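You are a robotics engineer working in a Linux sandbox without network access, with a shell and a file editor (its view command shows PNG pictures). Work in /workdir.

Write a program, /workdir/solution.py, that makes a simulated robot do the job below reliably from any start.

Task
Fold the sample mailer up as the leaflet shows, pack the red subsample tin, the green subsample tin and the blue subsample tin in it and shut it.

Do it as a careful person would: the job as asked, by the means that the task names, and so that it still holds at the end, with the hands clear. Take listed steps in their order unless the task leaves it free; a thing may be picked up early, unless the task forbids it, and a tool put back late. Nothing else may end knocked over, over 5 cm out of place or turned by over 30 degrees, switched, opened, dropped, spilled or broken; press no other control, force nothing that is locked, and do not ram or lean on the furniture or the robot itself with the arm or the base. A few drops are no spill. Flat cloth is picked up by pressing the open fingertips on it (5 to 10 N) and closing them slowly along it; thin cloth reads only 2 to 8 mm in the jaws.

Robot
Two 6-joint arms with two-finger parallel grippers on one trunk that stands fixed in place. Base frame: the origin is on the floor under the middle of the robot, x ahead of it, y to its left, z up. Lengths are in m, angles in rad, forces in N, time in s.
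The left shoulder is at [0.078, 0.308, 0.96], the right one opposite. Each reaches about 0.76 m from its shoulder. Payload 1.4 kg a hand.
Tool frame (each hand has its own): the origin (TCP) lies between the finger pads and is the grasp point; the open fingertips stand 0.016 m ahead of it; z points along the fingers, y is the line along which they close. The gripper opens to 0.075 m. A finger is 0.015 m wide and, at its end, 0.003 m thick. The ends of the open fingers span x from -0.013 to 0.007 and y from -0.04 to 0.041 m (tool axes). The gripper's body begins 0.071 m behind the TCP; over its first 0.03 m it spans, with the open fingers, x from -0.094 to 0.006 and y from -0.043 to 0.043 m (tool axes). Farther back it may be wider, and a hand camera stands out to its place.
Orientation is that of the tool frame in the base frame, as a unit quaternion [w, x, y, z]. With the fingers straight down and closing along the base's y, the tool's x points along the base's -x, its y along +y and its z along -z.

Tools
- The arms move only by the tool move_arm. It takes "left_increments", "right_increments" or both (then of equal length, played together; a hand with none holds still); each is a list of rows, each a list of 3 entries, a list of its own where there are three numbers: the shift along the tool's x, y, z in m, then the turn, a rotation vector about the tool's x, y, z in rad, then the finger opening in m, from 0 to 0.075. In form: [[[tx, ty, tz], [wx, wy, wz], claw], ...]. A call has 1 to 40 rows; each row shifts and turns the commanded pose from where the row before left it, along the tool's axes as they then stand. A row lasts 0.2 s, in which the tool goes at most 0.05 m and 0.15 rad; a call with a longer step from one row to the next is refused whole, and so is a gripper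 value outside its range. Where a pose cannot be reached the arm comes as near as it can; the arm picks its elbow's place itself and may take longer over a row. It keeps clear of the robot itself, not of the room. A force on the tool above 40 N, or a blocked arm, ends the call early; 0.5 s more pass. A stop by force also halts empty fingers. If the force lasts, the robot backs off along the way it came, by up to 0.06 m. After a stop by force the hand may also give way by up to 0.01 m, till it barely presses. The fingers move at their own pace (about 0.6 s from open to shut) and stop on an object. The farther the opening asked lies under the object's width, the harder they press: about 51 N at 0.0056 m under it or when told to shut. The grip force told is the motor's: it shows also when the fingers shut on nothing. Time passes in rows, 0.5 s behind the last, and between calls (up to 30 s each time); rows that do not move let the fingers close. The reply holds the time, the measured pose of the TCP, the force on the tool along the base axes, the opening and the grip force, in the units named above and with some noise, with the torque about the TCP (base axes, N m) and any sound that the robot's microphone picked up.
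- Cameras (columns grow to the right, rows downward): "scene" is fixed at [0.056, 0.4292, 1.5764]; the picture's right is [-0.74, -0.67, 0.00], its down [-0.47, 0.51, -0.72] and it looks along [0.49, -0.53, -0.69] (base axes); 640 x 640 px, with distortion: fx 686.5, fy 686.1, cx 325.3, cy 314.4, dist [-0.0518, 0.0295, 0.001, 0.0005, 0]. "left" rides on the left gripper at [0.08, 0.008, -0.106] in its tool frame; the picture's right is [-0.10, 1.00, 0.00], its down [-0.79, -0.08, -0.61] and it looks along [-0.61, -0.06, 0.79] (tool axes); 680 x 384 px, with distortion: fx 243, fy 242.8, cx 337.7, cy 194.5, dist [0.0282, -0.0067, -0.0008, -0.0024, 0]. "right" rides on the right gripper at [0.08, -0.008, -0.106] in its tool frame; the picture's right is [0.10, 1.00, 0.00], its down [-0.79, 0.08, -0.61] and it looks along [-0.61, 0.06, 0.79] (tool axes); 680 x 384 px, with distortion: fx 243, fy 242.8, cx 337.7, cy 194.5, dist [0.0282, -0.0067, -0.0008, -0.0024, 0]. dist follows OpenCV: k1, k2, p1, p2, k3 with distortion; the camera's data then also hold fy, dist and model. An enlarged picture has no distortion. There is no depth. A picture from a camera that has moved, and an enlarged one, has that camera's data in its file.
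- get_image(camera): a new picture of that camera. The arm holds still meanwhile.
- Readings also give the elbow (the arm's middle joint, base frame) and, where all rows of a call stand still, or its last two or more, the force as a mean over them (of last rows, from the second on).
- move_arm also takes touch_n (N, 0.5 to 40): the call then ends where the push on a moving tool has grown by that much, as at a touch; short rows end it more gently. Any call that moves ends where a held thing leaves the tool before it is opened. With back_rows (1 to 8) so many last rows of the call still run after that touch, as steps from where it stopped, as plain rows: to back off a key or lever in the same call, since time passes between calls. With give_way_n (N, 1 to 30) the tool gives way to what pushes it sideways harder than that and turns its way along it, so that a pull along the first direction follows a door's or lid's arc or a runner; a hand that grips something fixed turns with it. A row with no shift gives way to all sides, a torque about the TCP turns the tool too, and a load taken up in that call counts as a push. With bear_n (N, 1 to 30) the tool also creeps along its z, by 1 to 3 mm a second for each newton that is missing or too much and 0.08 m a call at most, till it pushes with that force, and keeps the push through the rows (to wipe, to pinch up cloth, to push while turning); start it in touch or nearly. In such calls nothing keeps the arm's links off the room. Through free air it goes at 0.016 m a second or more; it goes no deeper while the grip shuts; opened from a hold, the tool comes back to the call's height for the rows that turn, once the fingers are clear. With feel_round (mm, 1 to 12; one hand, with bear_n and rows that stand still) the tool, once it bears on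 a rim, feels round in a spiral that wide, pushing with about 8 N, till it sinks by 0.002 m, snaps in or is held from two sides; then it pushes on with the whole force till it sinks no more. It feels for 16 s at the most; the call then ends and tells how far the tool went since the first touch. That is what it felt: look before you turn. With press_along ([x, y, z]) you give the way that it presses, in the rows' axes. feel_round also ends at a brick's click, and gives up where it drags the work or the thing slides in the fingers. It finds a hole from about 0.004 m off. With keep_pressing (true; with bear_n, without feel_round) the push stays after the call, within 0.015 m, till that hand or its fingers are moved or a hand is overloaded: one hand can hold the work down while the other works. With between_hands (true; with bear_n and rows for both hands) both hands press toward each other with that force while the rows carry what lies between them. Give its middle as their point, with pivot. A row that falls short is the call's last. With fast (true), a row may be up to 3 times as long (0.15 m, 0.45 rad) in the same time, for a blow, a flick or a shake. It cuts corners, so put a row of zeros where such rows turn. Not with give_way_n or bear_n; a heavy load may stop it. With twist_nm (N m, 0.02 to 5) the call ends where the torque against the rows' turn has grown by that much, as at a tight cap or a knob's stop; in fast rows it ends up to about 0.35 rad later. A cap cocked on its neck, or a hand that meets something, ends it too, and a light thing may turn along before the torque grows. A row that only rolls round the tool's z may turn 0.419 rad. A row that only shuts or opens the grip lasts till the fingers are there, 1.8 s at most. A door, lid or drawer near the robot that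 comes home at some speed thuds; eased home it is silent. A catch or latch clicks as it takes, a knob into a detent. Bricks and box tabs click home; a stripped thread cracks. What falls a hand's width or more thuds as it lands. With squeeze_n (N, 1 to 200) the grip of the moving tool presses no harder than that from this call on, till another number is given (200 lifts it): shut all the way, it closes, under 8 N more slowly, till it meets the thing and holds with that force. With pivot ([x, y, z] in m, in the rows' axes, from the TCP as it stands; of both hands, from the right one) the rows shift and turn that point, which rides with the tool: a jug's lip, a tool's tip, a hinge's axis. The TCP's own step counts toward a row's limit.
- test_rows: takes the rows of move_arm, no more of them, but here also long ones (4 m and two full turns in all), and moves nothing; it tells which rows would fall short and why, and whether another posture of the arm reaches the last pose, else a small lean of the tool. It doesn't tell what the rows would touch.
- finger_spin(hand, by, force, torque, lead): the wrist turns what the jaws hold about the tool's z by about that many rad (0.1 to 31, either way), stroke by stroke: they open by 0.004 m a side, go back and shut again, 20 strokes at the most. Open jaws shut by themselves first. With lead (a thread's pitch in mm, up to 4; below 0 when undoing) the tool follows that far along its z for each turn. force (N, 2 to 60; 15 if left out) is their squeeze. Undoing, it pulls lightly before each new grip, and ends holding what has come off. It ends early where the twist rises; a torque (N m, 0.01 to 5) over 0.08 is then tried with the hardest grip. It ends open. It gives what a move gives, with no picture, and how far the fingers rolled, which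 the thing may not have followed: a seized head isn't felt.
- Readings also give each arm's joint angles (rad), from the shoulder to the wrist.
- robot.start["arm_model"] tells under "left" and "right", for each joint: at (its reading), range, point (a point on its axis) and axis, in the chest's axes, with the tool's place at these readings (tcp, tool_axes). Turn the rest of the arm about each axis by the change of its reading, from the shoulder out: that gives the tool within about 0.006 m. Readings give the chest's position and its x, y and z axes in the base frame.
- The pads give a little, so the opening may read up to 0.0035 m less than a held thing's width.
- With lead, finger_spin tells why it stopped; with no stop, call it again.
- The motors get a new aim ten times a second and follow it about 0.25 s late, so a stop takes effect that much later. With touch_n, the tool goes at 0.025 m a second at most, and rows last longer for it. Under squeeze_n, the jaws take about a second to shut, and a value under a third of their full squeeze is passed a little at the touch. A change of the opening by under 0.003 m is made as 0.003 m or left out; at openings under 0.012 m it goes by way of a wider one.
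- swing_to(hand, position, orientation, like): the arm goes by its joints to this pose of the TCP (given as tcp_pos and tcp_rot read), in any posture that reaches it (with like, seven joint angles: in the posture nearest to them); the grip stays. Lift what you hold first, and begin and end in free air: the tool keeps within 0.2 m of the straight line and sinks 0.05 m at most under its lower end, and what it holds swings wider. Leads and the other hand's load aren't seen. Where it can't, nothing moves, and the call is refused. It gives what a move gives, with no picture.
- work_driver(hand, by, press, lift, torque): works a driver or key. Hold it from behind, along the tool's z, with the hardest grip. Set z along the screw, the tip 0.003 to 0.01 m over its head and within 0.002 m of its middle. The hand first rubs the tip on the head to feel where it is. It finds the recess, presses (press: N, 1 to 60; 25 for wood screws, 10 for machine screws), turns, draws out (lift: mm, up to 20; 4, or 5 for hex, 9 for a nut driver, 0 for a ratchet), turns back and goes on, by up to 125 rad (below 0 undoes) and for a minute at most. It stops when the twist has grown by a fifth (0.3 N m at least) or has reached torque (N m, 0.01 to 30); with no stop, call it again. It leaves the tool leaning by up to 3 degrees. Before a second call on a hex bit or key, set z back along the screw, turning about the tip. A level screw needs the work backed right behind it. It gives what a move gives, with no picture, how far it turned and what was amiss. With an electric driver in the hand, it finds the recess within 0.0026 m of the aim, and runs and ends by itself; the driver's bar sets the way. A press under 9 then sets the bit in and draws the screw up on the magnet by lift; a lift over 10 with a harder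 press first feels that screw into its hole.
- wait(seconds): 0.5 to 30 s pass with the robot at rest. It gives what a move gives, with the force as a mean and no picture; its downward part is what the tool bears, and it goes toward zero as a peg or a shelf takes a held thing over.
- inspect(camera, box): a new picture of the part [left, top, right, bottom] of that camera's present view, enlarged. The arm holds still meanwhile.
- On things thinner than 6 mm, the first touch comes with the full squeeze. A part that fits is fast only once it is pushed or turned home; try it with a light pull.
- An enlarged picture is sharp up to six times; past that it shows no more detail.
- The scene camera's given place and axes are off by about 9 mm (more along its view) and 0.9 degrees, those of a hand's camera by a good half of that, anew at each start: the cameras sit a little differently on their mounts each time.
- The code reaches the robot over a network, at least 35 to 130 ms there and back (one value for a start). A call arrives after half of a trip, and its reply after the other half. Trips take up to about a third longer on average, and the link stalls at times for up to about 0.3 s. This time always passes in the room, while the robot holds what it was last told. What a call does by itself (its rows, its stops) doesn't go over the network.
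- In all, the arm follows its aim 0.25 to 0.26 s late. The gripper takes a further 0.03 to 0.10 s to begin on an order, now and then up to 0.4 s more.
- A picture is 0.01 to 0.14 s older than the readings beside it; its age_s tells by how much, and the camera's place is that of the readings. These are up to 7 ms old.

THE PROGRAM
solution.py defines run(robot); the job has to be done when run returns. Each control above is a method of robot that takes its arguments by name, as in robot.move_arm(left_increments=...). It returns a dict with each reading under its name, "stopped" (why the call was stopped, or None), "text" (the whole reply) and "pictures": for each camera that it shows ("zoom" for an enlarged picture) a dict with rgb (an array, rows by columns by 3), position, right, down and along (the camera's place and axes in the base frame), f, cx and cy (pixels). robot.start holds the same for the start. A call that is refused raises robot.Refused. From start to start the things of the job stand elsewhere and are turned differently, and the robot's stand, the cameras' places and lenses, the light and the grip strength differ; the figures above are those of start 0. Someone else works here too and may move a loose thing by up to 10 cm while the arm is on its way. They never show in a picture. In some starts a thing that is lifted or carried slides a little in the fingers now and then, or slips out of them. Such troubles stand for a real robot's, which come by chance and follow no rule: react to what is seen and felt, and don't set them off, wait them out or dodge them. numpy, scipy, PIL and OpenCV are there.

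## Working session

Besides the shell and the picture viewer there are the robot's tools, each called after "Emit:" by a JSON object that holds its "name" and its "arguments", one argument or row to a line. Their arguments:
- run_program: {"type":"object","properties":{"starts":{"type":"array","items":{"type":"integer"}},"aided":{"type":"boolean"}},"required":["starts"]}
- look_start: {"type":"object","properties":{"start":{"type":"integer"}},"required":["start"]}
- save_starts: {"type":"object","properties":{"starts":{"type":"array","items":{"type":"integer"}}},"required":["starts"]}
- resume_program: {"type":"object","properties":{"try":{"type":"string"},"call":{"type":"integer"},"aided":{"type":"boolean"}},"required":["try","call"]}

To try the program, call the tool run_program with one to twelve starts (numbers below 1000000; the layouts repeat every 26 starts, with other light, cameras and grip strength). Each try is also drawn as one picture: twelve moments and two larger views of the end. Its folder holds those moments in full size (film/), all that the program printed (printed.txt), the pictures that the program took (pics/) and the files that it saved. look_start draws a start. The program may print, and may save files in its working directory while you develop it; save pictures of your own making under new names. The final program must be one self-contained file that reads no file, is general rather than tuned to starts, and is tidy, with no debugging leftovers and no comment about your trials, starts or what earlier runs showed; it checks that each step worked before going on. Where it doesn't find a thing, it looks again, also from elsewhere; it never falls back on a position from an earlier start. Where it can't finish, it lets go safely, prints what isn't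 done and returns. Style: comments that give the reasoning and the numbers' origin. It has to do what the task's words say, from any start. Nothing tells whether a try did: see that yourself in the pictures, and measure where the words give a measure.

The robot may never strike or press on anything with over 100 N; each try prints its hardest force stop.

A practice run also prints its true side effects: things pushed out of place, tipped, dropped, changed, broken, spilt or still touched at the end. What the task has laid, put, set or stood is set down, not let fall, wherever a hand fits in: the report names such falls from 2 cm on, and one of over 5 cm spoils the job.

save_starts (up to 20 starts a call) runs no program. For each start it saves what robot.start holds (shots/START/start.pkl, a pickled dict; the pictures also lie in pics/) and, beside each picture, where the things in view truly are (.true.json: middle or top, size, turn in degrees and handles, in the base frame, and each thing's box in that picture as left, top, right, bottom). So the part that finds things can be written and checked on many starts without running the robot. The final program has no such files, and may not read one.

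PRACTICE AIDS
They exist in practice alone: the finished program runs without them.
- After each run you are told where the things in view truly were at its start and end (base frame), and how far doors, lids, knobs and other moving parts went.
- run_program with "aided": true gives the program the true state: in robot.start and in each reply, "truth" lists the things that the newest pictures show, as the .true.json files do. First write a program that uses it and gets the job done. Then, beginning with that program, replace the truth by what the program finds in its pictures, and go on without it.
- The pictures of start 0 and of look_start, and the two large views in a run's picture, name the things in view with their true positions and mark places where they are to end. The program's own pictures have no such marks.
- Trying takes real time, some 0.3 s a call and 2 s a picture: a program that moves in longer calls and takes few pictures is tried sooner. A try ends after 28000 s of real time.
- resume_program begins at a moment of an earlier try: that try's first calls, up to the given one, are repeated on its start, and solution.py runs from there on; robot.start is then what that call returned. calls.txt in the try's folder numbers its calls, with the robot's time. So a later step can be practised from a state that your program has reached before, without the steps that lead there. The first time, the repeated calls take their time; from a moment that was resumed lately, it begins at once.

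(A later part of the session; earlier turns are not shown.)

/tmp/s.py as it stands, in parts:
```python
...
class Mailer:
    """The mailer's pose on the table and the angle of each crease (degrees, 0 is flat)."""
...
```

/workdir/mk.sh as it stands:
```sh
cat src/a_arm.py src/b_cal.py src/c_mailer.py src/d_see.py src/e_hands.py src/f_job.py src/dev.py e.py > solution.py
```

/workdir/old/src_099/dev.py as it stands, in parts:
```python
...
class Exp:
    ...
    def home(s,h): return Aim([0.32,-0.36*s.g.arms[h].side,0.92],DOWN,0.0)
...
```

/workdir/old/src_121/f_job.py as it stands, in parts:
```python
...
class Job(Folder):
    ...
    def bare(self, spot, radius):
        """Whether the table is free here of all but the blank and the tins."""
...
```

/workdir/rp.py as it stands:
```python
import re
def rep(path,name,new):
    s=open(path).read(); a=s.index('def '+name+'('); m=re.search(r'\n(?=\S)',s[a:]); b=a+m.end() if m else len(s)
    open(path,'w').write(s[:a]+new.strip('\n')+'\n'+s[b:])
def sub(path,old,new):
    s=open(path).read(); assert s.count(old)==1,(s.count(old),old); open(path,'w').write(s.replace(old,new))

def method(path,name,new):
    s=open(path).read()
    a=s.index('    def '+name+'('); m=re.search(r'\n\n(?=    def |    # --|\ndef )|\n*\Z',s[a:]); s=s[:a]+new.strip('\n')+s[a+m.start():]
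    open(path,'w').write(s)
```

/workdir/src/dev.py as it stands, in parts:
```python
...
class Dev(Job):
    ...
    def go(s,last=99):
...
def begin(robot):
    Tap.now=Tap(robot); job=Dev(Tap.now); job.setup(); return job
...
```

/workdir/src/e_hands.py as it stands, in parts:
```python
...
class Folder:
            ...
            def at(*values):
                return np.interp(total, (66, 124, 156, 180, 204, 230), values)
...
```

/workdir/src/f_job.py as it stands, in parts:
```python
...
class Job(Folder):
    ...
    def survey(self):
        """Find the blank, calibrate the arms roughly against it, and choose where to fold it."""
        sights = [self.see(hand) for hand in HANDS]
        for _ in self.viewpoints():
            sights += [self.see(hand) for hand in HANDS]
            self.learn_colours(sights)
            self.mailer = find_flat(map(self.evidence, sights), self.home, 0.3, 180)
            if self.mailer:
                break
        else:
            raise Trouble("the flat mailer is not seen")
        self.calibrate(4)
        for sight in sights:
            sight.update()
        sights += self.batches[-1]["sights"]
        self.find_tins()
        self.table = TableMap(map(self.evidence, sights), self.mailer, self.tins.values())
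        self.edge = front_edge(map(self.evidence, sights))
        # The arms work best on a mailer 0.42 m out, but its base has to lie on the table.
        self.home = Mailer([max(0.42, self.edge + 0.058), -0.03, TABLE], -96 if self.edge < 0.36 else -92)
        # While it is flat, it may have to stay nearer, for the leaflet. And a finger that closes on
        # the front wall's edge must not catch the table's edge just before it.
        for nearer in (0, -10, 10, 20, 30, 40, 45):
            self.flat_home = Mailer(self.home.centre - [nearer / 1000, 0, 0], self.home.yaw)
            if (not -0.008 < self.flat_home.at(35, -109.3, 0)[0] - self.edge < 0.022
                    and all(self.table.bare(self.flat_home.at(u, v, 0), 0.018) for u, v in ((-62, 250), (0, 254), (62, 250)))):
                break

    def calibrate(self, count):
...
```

View /workdir/v/m.png

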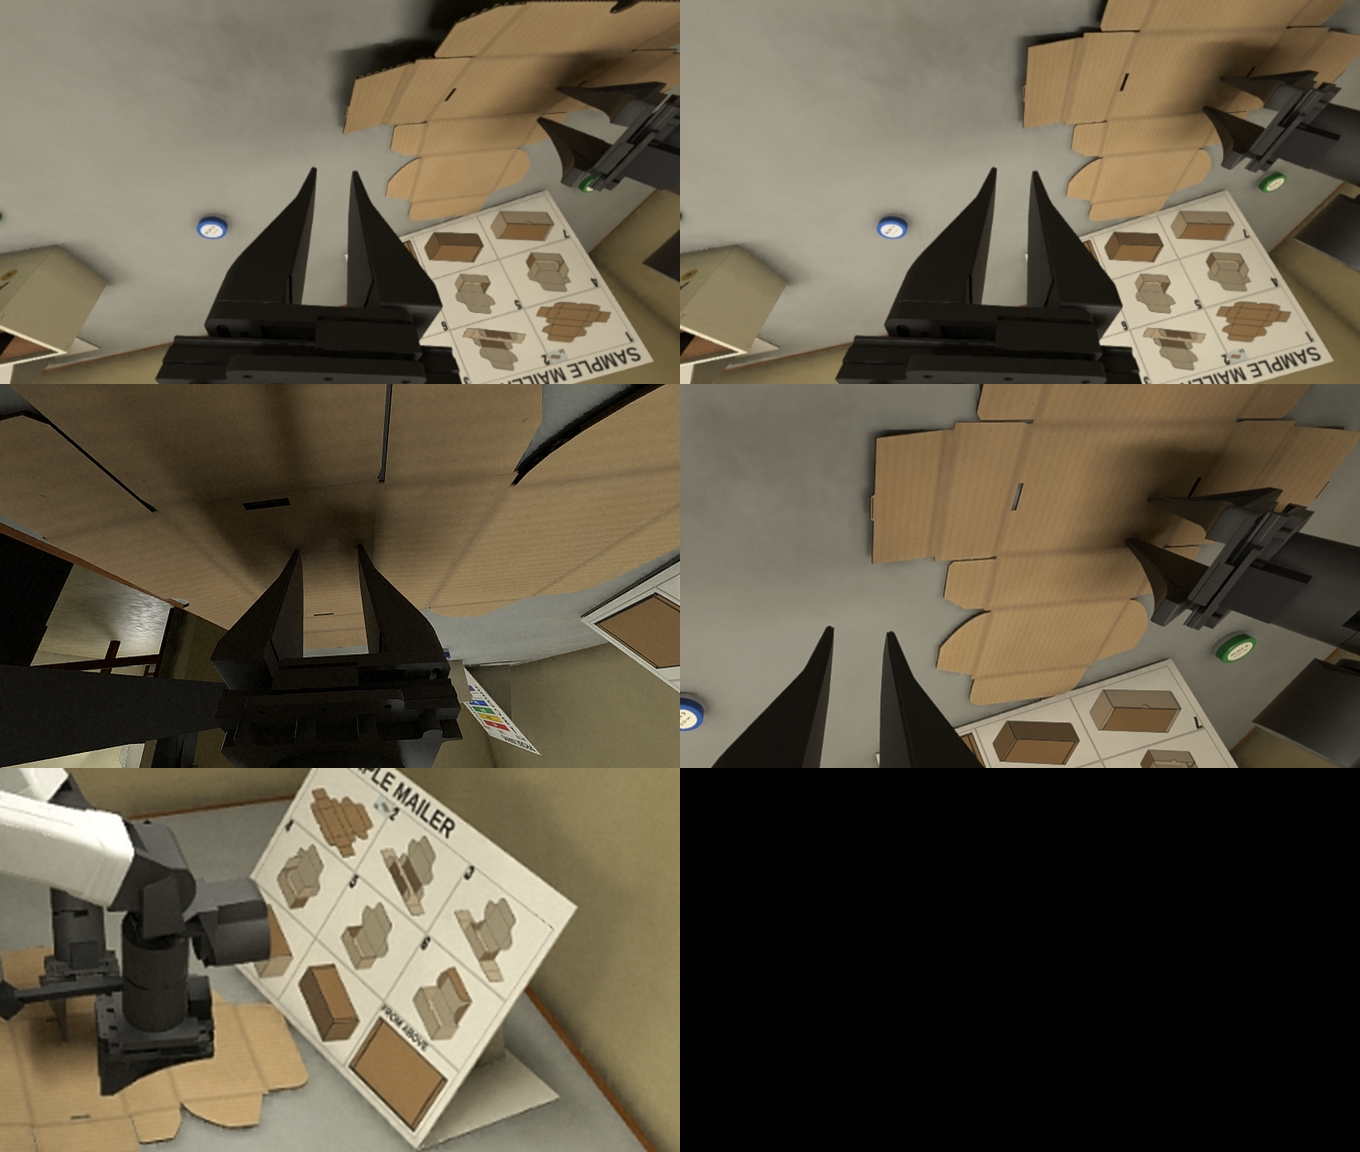

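```bash
cd /workdir && cp -r src old/src_150 && python3 - <<'E'
from rp import sub
sub('src/f_job.py','''        # While it is flat, it may have to stay nearer, for the leaflet. And a finger that closes on
        # the front wall's edge must not catch the table's edge just before it.
        for nearer in (0, -10, 10, 20, 30, 40, 45):
            self.flat_home = Mailer(self.home.centre - [nearer / 1000, 0, 0], self.home.yaw)
''','''        # While it is flat, it may have to stay nearer and squarer, lest the tuck flap catch under the leaflet.
        # And a finger that closes on the front wall's edge must not catch the table's edge just before it.
        for nearer, yaw in [(each, self.home.yaw) for each in (0, -10, 10, 20, 30, 40)] + [(48, -91)]:
            self.flat_home = Mailer(self.home.centre - [nearer / 1000, 0, 0], yaw)
''')
E
cat > e.py <<'E'
def run(robot): begin(robot).go()
E
sh mk.sh; python3 mock.py 13,20,4 2>&1 | tail -20; grep -h "edge 0" runs/14[0-8]_*/log.txt | awk '{print $2,$4}' | sort | uniq -c; cat src/a_arm.py
```

```text
13 ok calls 478 time 1064 rows 3425 pics 104
    raise_back>raise_back:r lean 2
20 ok calls 488 time 1092 rows 3535 pics 108
4 ok calls 478 time 1052 rows 3364 pics 100
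      1 0.232 0
      1 0.238 45
      1 0.242 20
      2 0.244 0
      1 0.252 0
      1 0.274 0
      3 0.276 0
      3 0.278 0
      1 0.280 0
      2 0.282 0
      1 0.284 0
      3 0.288 -10
      1 0.318 0
      2 0.320 0
      4 0.332 0
      1 0.340 0
      1 0.374 0
      2 0.388 0
import itertools
import math
from collections import Counter
from contextlib import suppress

import cv2
import numpy as np
from scipy.spatial.transform import Rotation

HANDS = ("left", "right")
OTHER = {"left": "right", "right": "left"}
TABLE = 0.740                        # height of the table top (m)
TIP = 0.016                          # the fingertips stand this far ahead of the TCP (m)
DOWN = np.diag([-1.0, 1.0, -1.0])    # fingers straight down, closing along the base's y
UP = np.array([0.0, 0.0, 1.0])


class Trouble(Exception):
    """A step cannot be done, or did not work."""


class OutOfReach(Trouble):
    """A pose lies beyond the arm's joints. Nothing has moved."""


def turn(vector):
    """Rotation matrix of a rotation vector (rad)."""
    return cv2.Rodrigues(np.asarray(vector, float))[0]


def rot(axis, degrees):
    """Rotation matrix about 'x', 'y', 'z' or a unit vector."""
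    axis = np.eye(3)["xyz".index(axis)] if isinstance(axis, str) else np.asarray(axis, float)
    return turn(axis * math.radians(degrees))


def rotvec(matrix):
    return Rotation.from_matrix(matrix).as_rotvec()


def skew(vector):
    """The matrix that takes the cross product with this vector from the left."""
    x, y, z = vector
    return np.array([[0, -z, y], [z, 0, -x], [-y, x, 0]])


def unit(vector):
    return vector / np.linalg.norm(vector, axis=-1, keepdims=True)


def sin(degrees):
    return math.sin(math.radians(degrees))


def cos(degrees):
    return math.cos(math.radians(degrees))


def wrap(degrees):
    return (degrees + 180) % 360 - 180


# ---------------------------------------------------------------- the arms

# Measured on this type of arm, per joint from the shoulder out.
PLAY = np.array([7.3, 24.0, 18.9, 21.0, 17.0, 16.0]) * 1e-3     # friction leaves a joint this far short (rad)
SAG = np.array([-0.9, 4.4, 0.9, 2.5, -1.3, -2.2]) * 1e-3        # its steady offset from the command (rad)
GAIN = np.array([80.0, 80.0, 80.0, 10.0, 10.0, 10.0])           # motor stiffness (N m / rad)
FLEX = np.radians([0.06, 0.051, 0.073, 0.41, 0.44, 0.4])        # give behind the encoder (rad / N m)
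BACKLASH = np.radians([-0.157, -0.112, -0.029, -0.038, -0.093, -0.046])

# What differs anew each time, with its spread: six joint zeros, the camera's
# shift and turn on its mount, and the shift and turn of the arm's foot.
CAL_SPREAD = np.r_[0.02, 0.02, 0.02, 0.07, 0.03, 0.04, [0.008] * 3, [0.008] * 3,
                   0.015, 0.006, 0.006, 0.006, 0.015, 0.002]


class Aim:
    """Where a hand is to be: the point between its fingertips, its axes, its
    opening, and the force that it is to put on what it touches."""

    def __init__(self, tip, axes, opening, push=(0, 0, 0)):
        self.tip, self.axes, self.opening = np.array(tip, float), axes, opening
        self.push = np.array(push, float)

    def but(self, **changes):
        return Aim(**{**vars(self), **changes})

    def shifted(self, by):
        return self.but(tip=self.tip + by)

    def drawn_back(self, distance):
        return self.shifted(-distance * self.axes[:, 2])

    def toward(self, other, share):
        return Aim(self.tip + share * (other.tip - self.tip),
                   self.axes @ turn(share * rotvec(self.axes.T @ other.axes)),
                   self.opening + share * (other.opening - self.opening),
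                   self.push + share * (other.push - self.push))


class Arm:
    """One arm: its kinematics as read, and the corrections that give its true pose."""

    JOINTS = [0, 1, 3, 4, 5, 6]     # the third entry of the readings is a fixed dummy

    def __init__(self, start, hand):
        self.hand = hand
        self.side = 1 if hand == "right" else -1
        model = start["arm_model"][hand]
        chest, origin = np.array(start["chest axes"], float).T, np.array(start["chest position"])
        self.zero = np.array(model["at"])[self.JOINTS]
        self.low, self.high = np.array(model["range"])[self.JOINTS].T
        self.points = np.array(model["point"])[self.JOINTS] @ chest.T + origin
        self.joint_axes = unit(np.array(model["axis"])[self.JOINTS] @ chest.T)
        self.tcp0 = chest @ model["tcp"] + origin
        self.axes0 = Rotation.from_matrix(chest @ np.array(model["tool_axes"]).T).as_matrix()
        self.foot = self.points[0]
        self.cal = np.zeros(18)
        self.sag = SAG.copy()
        self.lead = np.zeros(6)     # side of its play on which each joint lies, -1 to 1
        self.load = np.zeros(6)     # joint torques that the intended push takes
        self.extra = np.zeros(6)    # further torques, learnt from how far the hand lags
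        self.read(start)
        self.rest_here(self.width)

    def chain(self, q):
        """TCP, tool axes, Jacobian and joint points of the ideal arm."""
        R, shift = np.eye(3), np.zeros(3)
        axes, points = np.empty((6, 3)), np.empty((6, 3))
        for i in range(6):
            axes[i], points[i] = R @ self.joint_axes[i], R @ self.points[i] + shift
            R = R @ turn(self.joint_axes[i] * (q[i] - self.zero[i]))
            shift = points[i] - R @ self.points[i]
        tcp = R @ self.tcp0 + shift
        return tcp, R @ self.axes0, np.vstack([np.cross(axes, tcp - points).T, axes.T]), points

    def solve(self, tcp, axes, q, bounds=(-np.inf, np.inf)):
        """Joint angles of the ideal arm for a pose, starting from q, and the miss (m, degrees).

        Where a joint is at its bound, the fingertips keep their place and the hand leans.
        """
        q, (low, high) = np.clip(q, *bounds), bounds
        for _ in range(40):
            at, now, jacobian, _ = self.chain(q)
            error = np.r_[tcp - at + TIP * (axes - now)[:, 2], 0.02 * rotvec(axes @ now.T)]
            jacobian = np.r_[jacobian[:3] - skew(TIP * now[:, 2]) @ jacobian[3:], 0.02 * jacobian[3:]]
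            for _ in range(3):
                step = np.linalg.solve(jacobian.T @ jacobian + 1e-6 * np.eye(6), jacobian.T @ error)
                stuck = (q <= low) & (step < 0) | (q >= high) & (step > 0)
                if not stuck.any():
                    break
                jacobian[:, stuck] = 0
            if np.abs(step).max() < 3e-5:
                break
            q = np.clip(q + step * min(1, 0.3 / np.abs(step).max()), low, high)
        return q, np.linalg.norm(error[:3]), math.degrees(np.linalg.norm(error[3:]) / 0.02)

    def bend(self, q):
        """True minus read joint angles: zeros, backlash, and flex under weight and push."""
        tcp, axes, jacobian, points = self.chain(q)
        centres = np.array([points[1], points[1:3].mean(0), points[2:4].mean(0), points[4], points[5],
                            tcp + axes @ [-0.035, 0, -0.09]])
        mass = np.array([0, 1.2, 1.0, 0.4, 0.4, 0.7])       # rough link masses (kg)
        moment = np.cumsum((mass[:, None] * centres)[::-1], 0)[::-1] - np.cumsum(mass[::-1])[::-1, None] * points
        weight = (np.cross(moment, -9.81 * UP) * jacobian[3:].T).sum(1)
        return self.cal[:6] + BACKLASH * self.lead + FLEX * (weight - self.load)

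    def place(self, q_true):
        """True fingertip point and tool axes for true joint angles."""
        tcp, axes, _, _ = self.chain(q_true)
        tilt = turn(self.cal[15:])
        return tilt @ (tcp + TIP * axes[:, 2] - self.foot) + self.foot + self.cal[12:15], tilt @ axes

    def posture(self, aim, q, margin=0.04, lean=12):
        """Read joint angles that truly bring the hand to an aim, if need be leaning by so many degrees."""
        back = turn(-self.cal[15:])
        axes = back @ aim.axes
        tcp = back @ (aim.tip - self.foot - self.cal[12:15]) + self.foot - TIP * axes[:, 2]
        low, high = self.low + margin, self.high - margin
        low[2] = 0.41 + margin      # near a straight elbow the motors read their own friction as a force stop
        high[3] -= 0.045            # and there the arm model's 6 mm of error make this much at the wrist
        bend = self.bend(q)
        q, miss, self.leant = self.solve(tcp, axes, q + bend, (low + bend, high + bend))
        if miss > 0.0015 or self.leant > lean:
            raise OutOfReach(f"the {self.hand} hand cannot reach {np.round(aim.tip, 3)}")
        return q - self.bend(q)

    def reaches(self, aims, margin=0.06, elbow=0.0):
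        """Whether the hand gets to all aims with the elbow bent by so much. Under 0.8 rad it steers badly."""
        q = self.q
        for aim in aims:
            try:
                q = self.posture(aim, q, margin, lean=0.5)
            except OutOfReach:
                return False
            if q[2] < elbow:
                return False
        return True

    def leaning_back(self, point, lean):
        """Tool axes over a point, the camera toward the shoulder and the hand leaning that way."""
        return rot("z", math.degrees(math.atan2(*(point - self.foot)[1::-1]))) @ rot("y", -lean) @ DOWN

    def pose_in(self, reply):
        w, x, y, z = reply[self.hand + "_tcp_rot"]
        return np.array(reply[self.hand + "_tcp_pos"]), Rotation.from_quat([x, y, z, w]).as_matrix()

    def read(self, reply):
        self.read_pose = self.pose_in(reply)
        self.q_read = self.solve(*self.read_pose, np.array(reply[self.hand + "_joint angles"])[self.JOINTS])[0]
        self.width = reply[self.hand + "_gripper_width"]
        self.grip = reply[self.hand + "_gripper_force"]
        self.force = np.array(reply[self.hand + "_ft_force"])
        self.tip, self.axes = self.place(self.q_read + self.bend(self.q_read))

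    def rest_here(self, opening):
        """Take the present pose as command and aim."""
        self.command, self.q = self.read_pose, self.q_read.copy()
        self.aim = Aim(self.tip, self.axes, opening)

    def command_for(self, aim):
        """The pose to command so that the soft joints come to rest at the aim.

        Each joint is led by its play in the direction in which it moves, and
        by the deflection that the wanted push takes.
        """
        q = self.posture(aim, self.q)
        _, axes, jacobian, points = self.chain(q)
        self.lead = np.clip(self.lead + (q - self.q) * 8 / PLAY, -1, 1)
        self.load = jacobian.T @ np.r_[aim.push, np.cross(TIP * axes[:, 2], aim.push)] + self.extra
        self.load *= min(1, 0.135 / max(np.abs(self.load / GAIN).max(), 1e-9))     # more lag reads as a blocked arm
        self.q, self.aim = q, aim
        self.play = PLAY.copy()     # the shoulder's friction grows with the reach
        self.play[1] += 0.058 * (np.linalg.norm((points[5] - points[1])[:2]) - 0.35)
        return self.chain(q + self.lead * self.play - self.sag + self.load / GAIN)[:2]

    def effort(self, torques):
        """The force at the fingertips that joint torques stand for (N)."""
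        return np.linalg.lstsq(self.chain(self.q)[2].T, torques, rcond=1e-3)[0][:3]

    def learn(self, most):
        """Lean on harder by what the hand lags, up to a force of most newtons."""
        self.extra = self.extra + 0.8 * GAIN * (self.q - self.q_read)
        self.extra *= min(1, most / max(np.linalg.norm(self.effort(self.extra)), 1e-6))

    def nudge(self):
        """A command that takes the joints that stuck short of the aim the rest of the way."""
        error = self.q - self.q_read
        way = np.sign(error)
        centre = self.q - self.sag + self.load / GAIN
        now = self.solve(*self.command, self.q)[0]
        held = way * (now - centre + error)
        new = np.where(np.abs(error) > np.r_[1, 1, 1, 3, 3, 5] * 1e-3,
                       centre + way * np.maximum(0.9 * self.play, held), now)
        self.lead = np.clip((new - centre) / self.play, -1, 1)
        return self.chain(new)[:2]


class Rig:
    """Moves both arms through aims given in true coordinates."""

    def __init__(self, robot):
        self.robot = robot
        self.arms = {hand: Arm(robot.start, hand) for hand in HANDS}
        self.clicks = 0         # how many have been heard
        self.adrift = set()     # the hands whose commanded pose is not known

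    def send(self, poses, **options):
        """Play commanded poses (per hand a list of TCP, axes, opening). Returns why it stopped, or None."""
        rows, ends = {hand: [] for hand in poses}, {hand: [] for hand in poses}
        now = {hand: self.arms[hand].command for hand in poses}
        for step in zip(*poses.values()):
            step = dict(zip(poses, step))
            spin = {hand: rotvec(now[hand][1].T @ step[hand][1]) for hand in poses}
            parts = max(math.ceil(max(np.linalg.norm(step[hand][0] - now[hand][0]) / 0.049,
                                      np.linalg.norm(spin[hand]) / 0.148, 1)) for hand in poses)
            for hand, (tcp, _, opening) in step.items():
                shift = (tcp - now[hand][0]) / parts
                for _ in range(parts):
                    at, axes = now[hand]
                    rows[hand].append([(axes.T @ shift).tolist(), (spin[hand] / parts).tolist(),
                                       float(np.clip(opening, 0, 0.075))])
                    now[hand] = at + shift, axes @ turn(spin[hand] / parts)
                    ends[hand].append(now[hand])
        for first in range(0, len(next(iter(rows.values()))), 40):
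            reply = self.robot.move_arm(**{hand + "_increments": rows[hand][first:first + 40] for hand in rows},
                                        **options)
            for hand in rows:
                self.arms[hand].command = ends[hand][first:first + 40][-1]
            stop = self.heed(reply, rows)
            if stop:
                return stop
        return None

    def wait(self, seconds):
        self.heed(self.robot.wait(seconds=seconds), ())

    def heed(self, reply, moved):
        """Take in a reply. The only stop that is no trouble is that of a thing leaving the fingers."""
        for arm in self.arms.values():
            arm.read(reply)
        self.clicks += str(reply.get("heard")).count("click")
        stop = "an arm fell short of its way" if any("out of reach" in key for key in reply) else reply["stopped"]
        holding = {hand: arm.aim for hand, arm in self.arms.items() if hand not in moved and arm.aim.push.any()}
        if not stop and any(aim.push[2] < -17 and self.arms[hand].force[2] < 5 for hand, aim in holding.items()):
            stop = "the holding hand has let up"    # as after an overload between calls, which no reply tells
        if stop:
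            self.adrift = set(HANDS)
            self.anchor(HANDS)
            if "left the tool" not in stop:
                raise Trouble(stop)
            if holding:     # any stop makes both arms let up
                self.move(holding)
        return stop

    def anchor(self, hands):
        """Rows count from the commanded pose, which a stop leaves unknown. A swing to where the hand is sets it anew."""
        for arm in (self.arms[hand] for hand in hands if hand in self.adrift):
            arm.rest_here(arm.aim.opening)
            with suppress(self.robot.Refused):
                self.robot.swing_to(hand=arm.hand, position=arm.command[0].tolist(), like=np.insert(arm.q, 2, 0).tolist(),
                                    orientation=np.roll(Rotation.from_matrix(arm.command[1]).as_quat(), 1).tolist())
                self.adrift.remove(arm.hand)

    def move(self, paths, step=0.03, swing=0.12, hold=0, leaning=False, **options):
        """Go through each hand's aims in straight lines, the hands in step."""
        paths = {hand: path if isinstance(path, list) else [path] for hand, path in paths.items()}
        before = {hand: dict(vars(self.arms[hand])) for hand in paths}
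        poses, length = {hand: [] for hand in paths}, max(map(len, paths.values()))
        try:
            for i in range(length):
                legs = {hand: (self.arms[hand].aim, path[min(i, len(path) - 1)]) for hand, path in paths.items()}
                count = max(math.ceil(max(np.linalg.norm(b.tip - a.tip) / step,
                                          np.linalg.norm(rotvec(a.axes.T @ b.axes)) / swing,
                                          np.linalg.norm(b.push - a.push) / 2.5, 1) - 1e-6) for a, b in legs.values())
                marks = list(range(1, count + 1))
                if i == length - 1 and any(np.linalg.norm(b.tip - a.tip) > 0.013 * count for a, b in legs.values()):
                    marks[-1:] = count - 0.4, count - 0.1, count    # stopped abruptly, the arm overshoots and sticks there
                for hand, (a, b) in legs.items():
                    for k in marks:
                        aim = a.toward(b, k / count)
                        if not leaning:
                            self.arms[hand].extra = before[hand]["extra"] * (1 - k / count) * (i == 0)
                        poses[hand].append(self.arms[hand].command_for(aim) + (aim.opening,))
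        except OutOfReach:
            for hand in paths:
                vars(self.arms[hand]).update(before[hand])
            raise
        return self.send({hand: path + path[-1:] * hold for hand, path in poses.items()}, **options)

    def follow(self, hand, path, most=6.0, within=0.006, **options):
        """Keep a hand to a path against an uncertain load: sideways it gives 8 mm for each newton."""
        arm = self.arms[hand]
        for aim in path:
            for _ in range(3):
                stop = self.move({hand: aim}, leaning=True, **options)
                if stop:
                    return stop
                miss = np.linalg.norm(arm.tip - aim.tip)
                arm.learn(most)
                if miss < within:
                    break
        return None

    def crank(self, hand, path, first, last, lead=10.0, most=4.0, **options):
        """Swing a flap along path(angle), never aiming more than lead degrees ahead of the hand.

        A soft arm that aims far ahead cuts the corner and slips off the flap.
        Returns the angle that the hand has got to.
        """
        arm = self.arms[hand]
        angles = np.arange(first, last + lead, 2.0)
        tips = np.array([path(angle).tip for angle in angles])
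        now, stalled = first, 0
        while now < last - 3 and stalled < 5:
            if self.move({hand: path(min(now + lead, last))}, step=0.008, leaning=True, **options):
                break
            arm.learn(most)
            reached = angles[np.linalg.norm(tips - arm.tip, axis=1).argmin()]
            now, stalled = max(now, reached), 0 if reached > now else stalled + 1
        return now

    def travel(self, goals, hold=0):
        """Go to far aims through free air, joint by joint, which never runs into a joint's end."""
        self.anchor(goals)
        paths = {}
        ends = {hand: self.arms[hand].posture(goal, self.arms[hand].q) for hand, goal in goals.items()}
        count = max(math.ceil(np.abs((ends[hand] - self.arms[hand].q) / [0.1, 0.1, 0.12, 0.13, 0.12, 0.12]).max())
                    for hand in goals)
        for hand, goal in goals.items():
            arm = self.arms[hand]
            between = [arm.q + (ends[hand] - arm.q) * k / count for k in range(1, count)]
            paths[hand] = [Aim(*arm.place(q + arm.bend(q)), goal.opening) for q in between] + [goal]
        starts = {hand: self.arms[hand].q for hand in goals}
        if not self.move(paths, step=0.1, swing=0.3, hold=hold):
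            for hand, start in starts.items():      # no two arms sag alike: learn it from the joints that moved
                arm = self.arms[hand]
                arm.sag = arm.sag + 0.2 * np.clip(arm.q_read - arm.q, -0.03, 0.03) * (np.abs(arm.q - start) > 0.02)

    def jaws(self, hand, opening, rows=3, **options):
        """Work the fingers and leave the arm's command as it is."""
        arm = self.arms[hand]
        arm.aim = arm.aim.but(opening=opening)
        return self.send({hand: [arm.command + (opening,)] * rows}, **options)

    def settle(self, hand):
        """Take up what friction has left of the way to the aim. A joint that comes unstuck jumps by
        2 mm or more, so this takes some tries. A hand that stays far off is held off by something."""
        arm, misses = self.arms[hand], []
        while len(misses) < 4:
            misses.append(arm.tip - arm.aim.tip)
            far = np.linalg.norm(misses[-1])
            if far < 0.0022 or len(misses) > 2 and far > max(0.005, 3 * np.linalg.norm(misses[-1] - misses[-2])):
                return
            self.send({hand: [arm.nudge() + (arm.aim.opening,)]})
```

```bash
cd /workdir && python3 - <<'E'
from rp import sub
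sub('src/f_job.py','''            if (not -0.008 < self.flat_home.at(35, -109.3, 0)[0] - self.edge < 0.022
                    and all(self.table.bare(self.flat_home.at(u, v, 0), 0.018) for u, v in ((-62, 250), (0, 254), (62, 250)))):
                break
''','''            margin = self.flat_home.at(35, -109.3, 0)[0] - self.edge
            clear = all(self.table.bare(self.flat_home.at(u, v, 0), 0.018) for u, v in ((-62, 250), (0, 254), (62, 250)))
            if margin < -0.06 or clear and not -0.008 < margin < 0.022:     # at -0.06 the base starts to overhang
                break
''')
E
sh mk.sh; python3 mock.py 13,0,1,15 2>&1 | tail -20
```

```text
13 ok calls 478 time 1064 rows 3425 pics 104
    raise_back>raise_back:r lean 2
0 ok calls 472 time 1045 rows 3350 pics 102
1 ok calls 477 time 1069 rows 3452 pics 104
15 ok calls 453 time 1009 rows 3224 pics 98
```

Emit:
{"name": "run_program", "arguments": {
  "starts": [169,195,221,156,157,160,162,168,173,176,178,181],
  "aided": true
}}

```text
start 169: the program ran to its end; ended at 1620 s after 878 calls; force stops 1, the hardest at 50 N; side effects: none; picture: runs/151_start169/film.png
truly, at the start (base frame, m): sample mailer middle [0.375, -0.171, 0.741], turned -136.0 degrees; subsample tin middle [0.294, 0.106, 0.749], turned -40.0 degrees; sample mailer inside top [0.378, -0.174, 0.743], turned -136.0 degrees; subsample tin middle [0.541, 0.161, 0.749], turned 125.0 degrees; subsample tin middle [0.544, -0.459, 0.749], turned 126.0 degrees; sample mailer right outer wall middle [0.286, -0.255, 0.741], turned to -0.0 degrees (shut 90.0, open 0.0); sample mailer right wall top middle [0.263, -0.278, 0.741], turned to -0.0 degrees (shut 90.0, open 0.0); sample mailer right back ear middle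 [0.348, -0.306, 0.741], turned to 0.0 degrees (shut 90.0, open 0.0); sample mailer right front ear middle [0.239, -0.191, 0.741], turned to -0.0 degrees (shut 90.0, open 0.0); sample mailer right inner wall middle [0.24, -0.299, 0.741], turned to -0.0 degrees (shut 90.0, open 0.0); sample mailer back wall middle [0.431, -0.229, 0.741], turned to -0.0 degrees (shut 90.0, open 0.0); sample mailer front wall middle [0.32, -0.113, 0.741], turned to 0.0 degrees (shut 90.0, open 0.0); sample mailer right lid wing middle [0.411, -0.357, 0.741], turned to 0.0 degrees (shut 90.0, open 0.0); sample mailer lid middle [0.485, -0.286, 0.741], turned to -0.0 degrees (shut 90.0, open 0.0); sample mailer left outer wall middle [0.464, -0.086, 0.741], turned to -0.0 degrees (shut 90.0, open 0.0); sample mailer left back ear middle [0.511, -0.15, 0.741], turned to 0.0 degrees (shut 90.0, open 0.0)
truly, at the end (base frame, m): sample mailer middle [0.413, -0.036, 0.741], turned -96.0 degrees; subsample tin middle [0.409, -0.035, 0.752], turned -92.0 degrees; sample mailer inside top [0.417, -0.036, 0.743], turned -96.0 degrees; subsample tin middle [0.413, 0.015, 0.752], turned 51.0 degrees; subsample tin middle [0.405, -0.084, 0.752], turned -120.0 degrees; sample mailer right wall top middle [0.405, -0.126, 0.799], turned to 93.6 degrees (shut 90.0, open 0.0); sample mailer right outer wall middle [0.404, -0.129, 0.771], turned to 89.5 degrees (shut 90.0, open 0.0); sample mailer right front ear middle [0.375, -0.123, 0.769], turned to 89.4 degrees (shut 90.0, open 0.0); sample mailer left wall top middle [0.422, 0.054, 0.799], turned to 94.0 degrees (shut 90.0, open 0.0); sample mailer right inner wall middle [0.405, -0.122, 0.771], turned to 85.7 degrees (shut 90.0, open 0.0); sample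 mailer right lid wing middle [0.407, -0.116, 0.776], turned to 94.3 degrees (shut 90.0, open 0.0); sample mailer left front ear middle [0.393, 0.056, 0.769], turned to 89.4 degrees (shut 90.0, open 0.0); sample mailer left outer wall middle [0.423, 0.057, 0.771], turned to 89.5 degrees (shut 90.0, open 0.0); sample mailer left inner wall middle [0.422, 0.05, 0.771], turned to 85.3 degrees (shut 90.0, open 0.0); sample mailer left lid wing middle [0.422, 0.043, 0.776], turned to 96.5 degrees (shut 90.0, open 0.0); sample mailer lid middle [0.414, -0.036, 0.797], turned to 91.5 degrees (shut 90.0, open 0.0)
truly, parts that move: sample mailer right outer wall turns from 90 (shut) to 0 (open) degrees: -0 at the start, -0.1 to 90.5 on the way, 89.5 at the end; sample mailer right wall top turns from 90 (shut) to 0 (open) degrees: -0 at the start, -0.7 to 94.8 on the way, 93.6 at the end; sample mailer right back ear turns from 90 (shut) to 0 (open) degrees: 0 at the start, -71.8 to 137.8 on the way, 89.5 at the end; sample mailer right front ear turns from 90 (shut) to 0 (open) degrees: -0 at the start, -0 to 142 on the way, 89.4 at the end; sample mailer right inner wall turns from 90 (shut) to 0 (open) degrees: -0 at the start, -0 to 112 on the way, 85.7 at the end; sample mailer back wall turns from 90 (shut) to 0 (open) degrees: -0 at the start, -0 to 160.6 on the way, 91.2 at the end; sample mailer front wall turns from 90 (shut) to 0 (open) degrees: 0 at the start, -0.1 to 90.6 on the way, 89.3 at the end; sample mailer right lid wing turns from 90 (shut) to 0 (open) degrees: 0 at the start, -22.8 to 160.3 on the way, 94.3 at the end

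start 195: the program ran to its end; ended at 1417 s after 769 calls; force stops 0; side effects: none; picture: runs/151_start195/film.png
truly, at the start (base frame, m): sample mailer middle [0.375, -0.171, 0.741], turned -136.0 degrees; subsample tin middle [0.294, 0.106, 0.749], turned -40.0 degrees; sample mailer inside top [0.378, -0.174, 0.743], turned -136.0 degrees; subsample tin middle [0.541, 0.161, 0.749], turned 125.0 degrees; subsample tin middle [0.544, -0.459, 0.749], turned 126.0 degrees; sample mailer right back ear middle [0.348, -0.306, 0.741], turned to 0.0 degrees (shut 90.0, open 0.0); sample mailer right outer wall middle [0.286, -0.255, 0.741], turned to -0.0 degrees (shut 90.0, open 0.0); sample mailer right wall top middle [0.263, -0.278, 0.741], turned to -0.0 degrees (shut 90.0, open 0.0); sample mailer back wall middle [0.431, -0.229, 0.741], turned to -0.0 degrees (shut 90.0, open 0.0); sample mailer right lid wing middle [0.411, -0.357, 0.741], turned to 0.0 degrees (shut 90.0, open 0.0); sample mailer right inner wall middle [0.24, -0.299, 0.741], turned to -0.0 degrees (shut 90.0, open 0.0); sample mailer right front ear middle [0.239, -0.191, 0.741], turned to -0.0 degrees (shut 90.0, open 0.0); sample mailer lid middle [0.485, -0.286, 0.741], turned to -0.0 degrees (shut 90.0, open 0.0); sample mailer left front ear middle [0.402, -0.036, 0.741], turned to -0.0 degrees (shut 90.0, open 0.0); sample mailer front wall middle [0.32, -0.113, 0.741], turned to 0.0 degrees (shut 90.0, open 0.0); sample mailer tuck flap middle [0.537, -0.341, 0.741], turned to -0.0 degrees (shut 90.0, open 0.0)
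truly, at the end (base frame, m): sample mailer middle [0.414, -0.033, 0.741], turned -98.0 degrees; subsample tin middle [0.416, -0.032, 0.752], turned -97.0 degrees; sample mailer inside top [0.418, -0.034, 0.743], turned -98.0 degrees; subsample tin middle [0.42, 0.018, 0.752], turned 44.0 degrees; subsample tin middle [0.404, -0.079, 0.752], turned -136.0 degrees; sample mailer right wall top middle [0.402, -0.122, 0.799], turned to 93.1 degrees (shut 90.0, open 0.0); sample mailer right outer wall middle [0.402, -0.126, 0.771], turned to 89.5 degrees (shut 90.0, open 0.0); sample mailer left wall top middle [0.427, 0.056, 0.799], turned to 93.4 degrees (shut 90.0, open 0.0); sample mailer right front ear middle [0.373, -0.118, 0.769], turned to 89.4 degrees (shut 90.0, open 0.0); sample mailer right inner wall middle [0.403, -0.119, 0.771], turned to 86.1 degrees (shut 90.0, open 0.0); sample mailer right lid wing middle [0.405, -0.113, 0.776], turned to 93.8 degrees (shut 90.0, open 0.0); sample mailer left front ear middle [0.398, 0.06, 0.769], turned to 89.4 degrees (shut 90.0, open 0.0); sample mailer left outer wall middle [0.427, 0.06, 0.771], turned to 89.5 degrees (shut 90.0, open 0.0); sample mailer left inner wall middle [0.426, 0.053, 0.771], turned to 85.9 degrees (shut 90.0, open 0.0); sample mailer left lid wing middle [0.427, 0.046, 0.776], turned to 95.6 degrees (shut 90.0, open 0.0); sample mailer lid middle [0.415, -0.033, 0.797], turned to 91.5 degrees (shut 90.0, open 0.0)
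truly, parts that move: sample mailer right back ear turns from 90 (shut) to 0 (open) degrees: 0 at the start, -71 to 133.1 on the way, 89.4 at the end; sample mailer right outer wall turns from 90 (shut) to 0 (open) degrees: -0 at the start, -0.1 to 90.4 on the way, 89.5 at the end; sample mailer right wall top turns from 90 (shut) to 0 (open) degrees: -0 at the start, -0.7 to 94.9 on the way, 93.1 at the end; sample mailer back wall turns from 90 (shut) to 0 (open) degrees: -0 at the start, -0.1 to 160.3 on the way, 91.2 at the end; sample mailer right lid wing turns from 90 (shut) to 0 (open) degrees: 0 at the start, -22.7 to 159.5 on the way, 93.8 at the end; sample mailer right inner wall turns from 90 (shut) to 0 (open) degrees: -0 at the start, -0 to 111.8 on the way, 86.1 at the end; sample mailer right front ear turns from 90 (shut) to 0 (open) degrees: -0 at the start, -0 to 137.5 on the way, 89.4 at the end; sample mailer lid turns from 90 (shut) to 0 (open) degrees: -0 at the start, -47.9 to 91.5 on the way, 91.5 at the end

start 221: the program ran to its end; ended at 1405 s after 767 calls; force stops 0; side effects: none; picture: runs/151_start221/film.png
truly, at the start (base frame, m): sample mailer middle [0.375, -0.171, 0.741], turned -136.0 degrees; subsample tin middle [0.294, 0.106, 0.749], turned -40.0 degrees; sample mailer inside top [0.378, -0.174, 0.743], turned -136.0 degrees; subsample tin middle [0.541, 0.161, 0.749], turned 125.0 degrees; subsample tin middle [0.544, -0.459, 0.749], turned 126.0 degrees; sample mailer right back ear middle [0.348, -0.306, 0.741], turned to 0.0 degrees (shut 90.0, open 0.0); sample mailer right outer wall middle [0.286, -0.255, 0.741], turned to -0.0 degrees (shut 90.0, open 0.0); sample mailer right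 wall top middle [0.263, -0.278, 0.741], turned to -0.0 degrees (shut 90.0, open 0.0); sample mailer back wall middle [0.431, -0.229, 0.741], turned to -0.0 degrees (shut 90.0, open 0.0); sample mailer right inner wall middle [0.24, -0.299, 0.741], turned to -0.0 degrees (shut 90.0, open 0.0); sample mailer right front ear middle [0.239, -0.191, 0.741], turned to -0.0 degrees (shut 90.0, open 0.0); sample mailer right lid wing middle [0.411, -0.357, 0.741], turned to 0.0 degrees (shut 90.0, open 0.0); sample mailer front wall middle [0.32, -0.113, 0.741], turned to 0.0 degrees (shut 90.0, open 0.0); sample mailer lid middle [0.485, -0.286, 0.741], turned to -0.0 degrees (shut 90.0, open 0.0); sample mailer left front ear middle [0.402, -0.036, 0.741], turned to -0.0 degrees (shut 90.0, open 0.0); sample mailer left back ear middle [0.511, -0.15, 0.741], turned to 0.0 degrees (shut 90.0, open 0.0)
truly, at the end (base frame, m): sample mailer middle [0.409, -0.033, 0.741], turned -95.0 degrees; subsample tin middle [0.408, -0.033, 0.752], turned -92.0 degrees; sample mailer inside top [0.413, -0.033, 0.743], turned -95.0 degrees; subsample tin middle [0.407, 0.016, 0.752], turned 52.0 degrees; subsample tin middle [0.406, -0.08, 0.752], turned -131.0 degrees; sample mailer right wall top middle [0.402, -0.123, 0.799], turned to 93.6 degrees (shut 90.0, open 0.0); sample mailer left wall top middle [0.416, 0.057, 0.799], turned to 93.6 degrees (shut 90.0, open 0.0); sample mailer right outer wall middle [0.402, -0.126, 0.771], turned to 89.5 degrees (shut 90.0, open 0.0); sample mailer right front ear middle [0.373, -0.121, 0.769], turned to 89.4 degrees (shut 90.0, open 0.0); sample mailer right inner wall middle [0.402, -0.119, 0.771], turned to 85.6 degrees (shut 90.0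, open 0.0); sample mailer right lid wing middle [0.404, -0.113, 0.776], turned to 94.4 degrees (shut 90.0, open 0.0); sample mailer left front ear middle [0.387, 0.059, 0.769], turned to 89.4 degrees (shut 90.0, open 0.0); sample mailer left outer wall middle [0.417, 0.06, 0.771], turned to 89.5 degrees (shut 90.0, open 0.0); sample mailer left inner wall middle [0.416, 0.053, 0.771], turned to 85.7 degrees (shut 90.0, open 0.0); sample mailer left lid wing middle [0.417, 0.047, 0.776], turned to 94.6 degrees (shut 90.0, open 0.0); sample mailer lid middle [0.409, -0.033, 0.797], turned to 91.5 degrees (shut 90.0, open 0.0)
truly, parts that move: sample mailer right back ear turns from 90 (shut) to 0 (open) degrees: 0 at the start, -72.3 to 138.1 on the way, 89.5 at the end; sample mailer right outer wall turns from 90 (shut) to 0 (open) degrees: -0 at the start, -0.1 to 90.4 on the way, 89.5 at the end; sample mailer right wall top turns from 90 (shut) to 0 (open) degrees: -0 at the start, -0.9 to 94.9 on the way, 93.6 at the end; sample mailer back wall turns from 90 (shut) to 0 (open) degrees: -0 at the start, -0 to 160.7 on the way, 91.2 at the end; sample mailer right inner wall turns from 90 (shut) to 0 (open) degrees: -0 at the start, -0 to 111 on the way, 85.6 at the end; sample mailer right front ear turns from 90 (shut) to 0 (open) degrees: -0 at the start, -0 to 137.5 on the way, 89.4 at the end; sample mailer right lid wing turns from 90 (shut) to 0 (open) degrees: 0 at the start, -23.6 to 160.9 on the way, 94.4 at the end; sample mailer front wall turns from 90 (shut) to 0 (open) degrees: 0 at the start, -0.1 to 100.5 on the way, 89.3 at the end

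start 156: the program ran to its end; ended at 1394 s after 743 calls; force stops 0; side effects: none; picture: runs/151_start156/film.png
truly, at the start (base frame, m): sample mailer middle [0.474, -0.143, 0.741], turned -88.0 degrees; subsample tin middle [0.545, 0.081, 0.749], turned 179.0 degrees; sample mailer inside top [0.478, -0.143, 0.743], turned -88.0 degrees; subsample tin middle [0.511, 0.187, 0.749], turned 0.0 degrees; subsample tin middle [0.594, -0.366, 0.749], turned 173.0 degrees; sample mailer right front ear middle [0.398, -0.258, 0.741], turned to -0.0 degrees (shut 90.0, open 0.0); sample mailer front wall middle [0.394, -0.146, 0.741], turned to -0.0 degrees (shut 90.0, open 0.0); sample mailer right outer wall middle [0.477, -0.266, 0.741], turned to -0.0 degrees (shut 90.0, open 0.0); sample mailer right wall top middle [0.478, -0.298, 0.741], turned to -0.0 degrees (shut 90.0, open 0.0); sample mailer right inner wall middle [0.479, -0.33, 0.741], turned to 0.0 degrees (shut 90.0, open 0.0); sample mailer left front ear middle [0.392, -0.033, 0.741], turned to -0.0 degrees (shut 90.0, open 0.0); sample mailer right back ear middle [0.556, -0.253, 0.741], turned to 0.0 degrees (shut 90.0, open 0.0); sample mailer back wall middle [0.555, -0.141, 0.741], turned to -0.0 degrees (shut 90.0, open 0.0); sample mailer left outer wall middle [0.47, -0.021, 0.741], turned to -0.0 degrees (shut 90.0, open 0.0); sample mailer left wall top middle [0.469, 0.012, 0.741], turned to -0.0 degrees (shut 90.0, open 0.0); sample mailer left back ear middle [0.55, -0.029, 0.741], turned to 0.0 degrees (shut 90.0, open 0.0)
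truly, at the end (base frame, m): sample mailer middle [0.44, -0.036, 0.741], turned -91.0 degrees; subsample tin middle [0.436, -0.037, 0.752], turned 117.0 degrees; sample mailer inside top [0.444, -0.036, 0.743], turned -91.0 degrees; subsample tin middle [0.438, 0.015, 0.752], turned -75.0 degrees; subsample tin middle [0.435, -0.084, 0.752], turned -92.0 degrees; sample mailer right wall top middle [0.438, -0.126, 0.799], turned to 94.1 degrees (shut 90.0, open 0.0); sample mailer left wall top middle [0.442, 0.054, 0.799], turned to 94.0 degrees (shut 90.0, open 0.0); sample mailer right front ear middle [0.408, -0.125, 0.769], turned to 89.4 degrees (shut 90.0, open 0.0); sample mailer left front ear middle [0.413, 0.055, 0.769], turned to 89.4 degrees (shut 90.0, open 0.0); sample mailer right outer wall middle [0.438, -0.129, 0.771], turned to 89.5 degrees (shut 90.0, open 0.0); sample mailer left outer wall middle [0.442, 0.058, 0.771], turned to 89.5 degrees (shut 90.0, open 0.0); sample mailer right inner wall middle [0.438, -0.122, 0.771], turned to 85.2 degrees (shut 90.0, open 0.0); sample mailer right lid wing middle [0.439, -0.116, 0.776], turned to 95.6 degrees (shut 90.0, open 0.0); sample mailer left inner wall middle [0.442, 0.051, 0.771], turned to 85.3 degrees (shut 90.0, open 0.0); sample mailer left lid wing middle [0.443, 0.045, 0.776], turned to 94.4 degrees (shut 90.0, open 0.0); sample mailer lid middle [0.44, -0.036, 0.797], turned to 91.5 degrees (shut 90.0, open 0.0)
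truly, parts that move: sample mailer right front ear turns from 90 (shut) to 0 (open) degrees: -0 at the start, -0 to 139.7 on the way, 89.4 at the end; sample mailer front wall turns from 90 (shut) to 0 (open) degrees: -0 at the start, -0 to 104.7 on the way, 89.3 at the end; sample mailer right outer wall turns from 90 (shut) to 0 (open) degrees: -0 at the start, -0.1 to 90.5 on the way, 89.5 at the end; sample mailer right wall top turns from 90 (shut) to 0 (open) degrees: -0 at the start, -0.9 to 98.4 on the way, 94.1 at the end; sample mailer right inner wall turns from 90 (shut) to 0 (open) degrees: 0 at the start, 0 to 106.2 on the way, 85.2 at the end; sample mailer left front ear turns from 90 (shut) to 0 (open) degrees: -0 at the start, -0 to 133 on the way, 89.4 at the end; sample mailer right back ear turns from 90 (shut) to 0 (open) degrees: 0 at the start, -73.3 to 136.3 on the way, 89.5 at the end; sample mailer back wall turns from 90 (shut) to 0 (open) degrees: -0 at the start, -0.1 to 161.1 on the way, 91.2 at the end

start 157: the program ran to its end; ended at 1507 s after 831 calls; force stops 0; side effects: none; picture: runs/151_start157/film.png
truly, at the start (base frame, m): sample mailer middle [0.463, 0.139, 0.741], turned -122.0 degrees; subsample tin middle [0.721, 0.241, 0.749], turned -27.0 degrees; sample mailer inside top [0.466, 0.137, 0.743], turned -122.0 degrees; subsample tin middle [0.544, 0.466, 0.749], turned 164.0 degrees; subsample tin middle [0.571, -0.214, 0.749], turned 26.0 degrees; sample mailer right inner wall middle [0.364, -0.019, 0.741], turned to -0.0 degrees (shut 90.0, open 0.0); sample mailer front wall middle [0.395, 0.182, 0.741], turned to 0.0 degrees (shut 90.0, open 0.0); sample mailer right wall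 top middle [0.381, 0.008, 0.741], turned to -0.0 degrees (shut 90.0, open 0.0); sample mailer right front ear middle [0.336, 0.086, 0.741], turned to -0.0 degrees (shut 90.0, open 0.0); sample mailer right outer wall middle [0.398, 0.035, 0.741], turned to -0.0 degrees (shut 90.0, open 0.0); sample mailer left front ear middle [0.455, 0.277, 0.741], turned to -0.0 degrees (shut 90.0, open 0.0); sample mailer right back ear middle [0.47, 0.002, 0.741], turned to 0.0 degrees (shut 90.0, open 0.0); sample mailer left outer wall middle [0.528, 0.243, 0.741], turned to -0.0 degrees (shut 90.0, open 0.0); sample mailer left wall top middle [0.545, 0.271, 0.741], turned to -0.0 degrees (shut 90.0, open 0.0); sample mailer left inner wall middle [0.562, 0.297, 0.741], turned to -0.0 degrees (shut 90.0, open 0.0); sample mailer back wall middle [0.531, 0.097, 0.741], turned to -0.0 degrees (shut 90.0, open 0.0)
truly, at the end (base frame, m): sample mailer middle [0.417, -0.041, 0.741], turned -96.0 degrees; subsample tin middle [0.415, -0.042, 0.752], turned -113.0 degrees; sample mailer inside top [0.421, -0.041, 0.743], turned -96.0 degrees; subsample tin middle [0.422, 0.007, 0.752], turned 50.0 degrees; subsample tin middle [0.408, -0.089, 0.752], turned 95.0 degrees; sample mailer right wall top middle [0.408, -0.13, 0.799], turned to 93.7 degrees (shut 90.0, open 0.0); sample mailer left wall top middle [0.425, 0.049, 0.799], turned to 93.3 degrees (shut 90.0, open 0.0); sample mailer right outer wall middle [0.408, -0.134, 0.771], turned to 89.5 degrees (shut 90.0, open 0.0); sample mailer right front ear middle [0.379, -0.127, 0.769], turned to 89.4 degrees (shut 90.0, open 0.0); sample mailer right inner wall middle [0.408, -0.127, 0.771], turned to 85.6 degrees (shut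 90.0, open 0.0); sample mailer right lid wing middle [0.41, -0.121, 0.776], turned to 94.2 degrees (shut 90.0, open 0.0); sample mailer left front ear middle [0.396, 0.052, 0.769], turned to 89.4 degrees (shut 90.0, open 0.0); sample mailer left outer wall middle [0.426, 0.052, 0.771], turned to 89.5 degrees (shut 90.0, open 0.0); sample mailer left inner wall middle [0.425, 0.045, 0.771], turned to 86.0 degrees (shut 90.0, open 0.0); sample mailer left lid wing middle [0.426, 0.04, 0.776], turned to 93.8 degrees (shut 90.0, open 0.0); sample mailer lid middle [0.417, -0.041, 0.797], turned to 91.5 degrees (shut 90.0, open 0.0)
truly, parts that move: sample mailer right inner wall turns from 90 (shut) to 0 (open) degrees: -0 at the start, -0 to 111.5 on the way, 85.6 at the end; sample mailer front wall turns from 90 (shut) to 0 (open) degrees: 0 at the start, 0 to 106.5 on the way, 89.3 at the end; sample mailer right wall top turns from 90 (shut) to 0 (open) degrees: -0 at the start, -0.8 to 94.9 on the way, 93.7 at the end; sample mailer right front ear turns from 90 (shut) to 0 (open) degrees: -0 at the start, -0 to 139.7 on the way, 89.4 at the end; sample mailer right outer wall turns from 90 (shut) to 0 (open) degrees: -0 at the start, -0.1 to 90.4 on the way, 89.5 at the end; sample mailer left front ear turns from 90 (shut) to 0 (open) degrees: -0 at the start, -0 to 132.3 on the way, 89.4 at the end; sample mailer right back ear turns from 90 (shut) to 0 (open) degrees: 0 at the start, -72 to 137.9 on the way, 89.5 at the end; sample mailer left outer wall turns from 90 (shut) to 0 (open) degrees: -0 at the start, -0.1 to 90.5 on the way, 89.5 at the end

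start 160: the program ran to its end; ended at 1428 s after 832 calls; force stops 0; side effects: none; picture: runs/151_start160/film.png
truly, at the start (base frame, m): sample mailer middle [0.371, -0.073, 0.741], turned -80.0 degrees; subsample tin middle [0.492, 0.24, 0.749], turned 175.0 degrees; sample mailer inside top [0.375, -0.073, 0.743], turned -80.0 degrees; subsample tin middle [0.472, 0.141, 0.749], turned 151.0 degrees; subsample tin middle [0.467, -0.323, 0.749], turned -48.0 degrees; sample mailer left inner wall middle [0.338, 0.11, 0.741], turned to -0.0 degrees (shut 90.0, open 0.0); sample mailer left wall top middle [0.344, 0.079, 0.741], turned to -0.0 degrees (shut 90.0, open 0.0); sample mailer left outer wall middle [0.35, 0.047, 0.741], turned to -0.0 degrees (shut 90.0, open 0.0); sample mailer left front ear middle [0.274, 0.023, 0.741], turned to -0.0 degrees (shut 90.0, open 0.0); sample mailer left back ear middle [0.429, 0.051, 0.741], turned to 0.0 degrees (shut 90.0, open 0.0); sample mailer right front ear middle [0.313, -0.198, 0.741], turned to -0.0 degrees (shut 90.0, open 0.0); sample mailer front wall middle [0.292, -0.088, 0.741], turned to 0.0 degrees (shut 90.0, open 0.0); sample mailer right outer wall middle [0.393, -0.194, 0.741], turned to -0.0 degrees (shut 90.0, open 0.0); sample mailer right wall top middle [0.399, -0.226, 0.741], turned to -0.0 degrees (shut 90.0, open 0.0); sample mailer right inner wall middle [0.404, -0.257, 0.741], turned to -0.0 degrees (shut 90.0, open 0.0); sample mailer left lid wing middle [0.51, 0.056, 0.741], turned to 0.0 degrees (shut 90.0, open 0.0)
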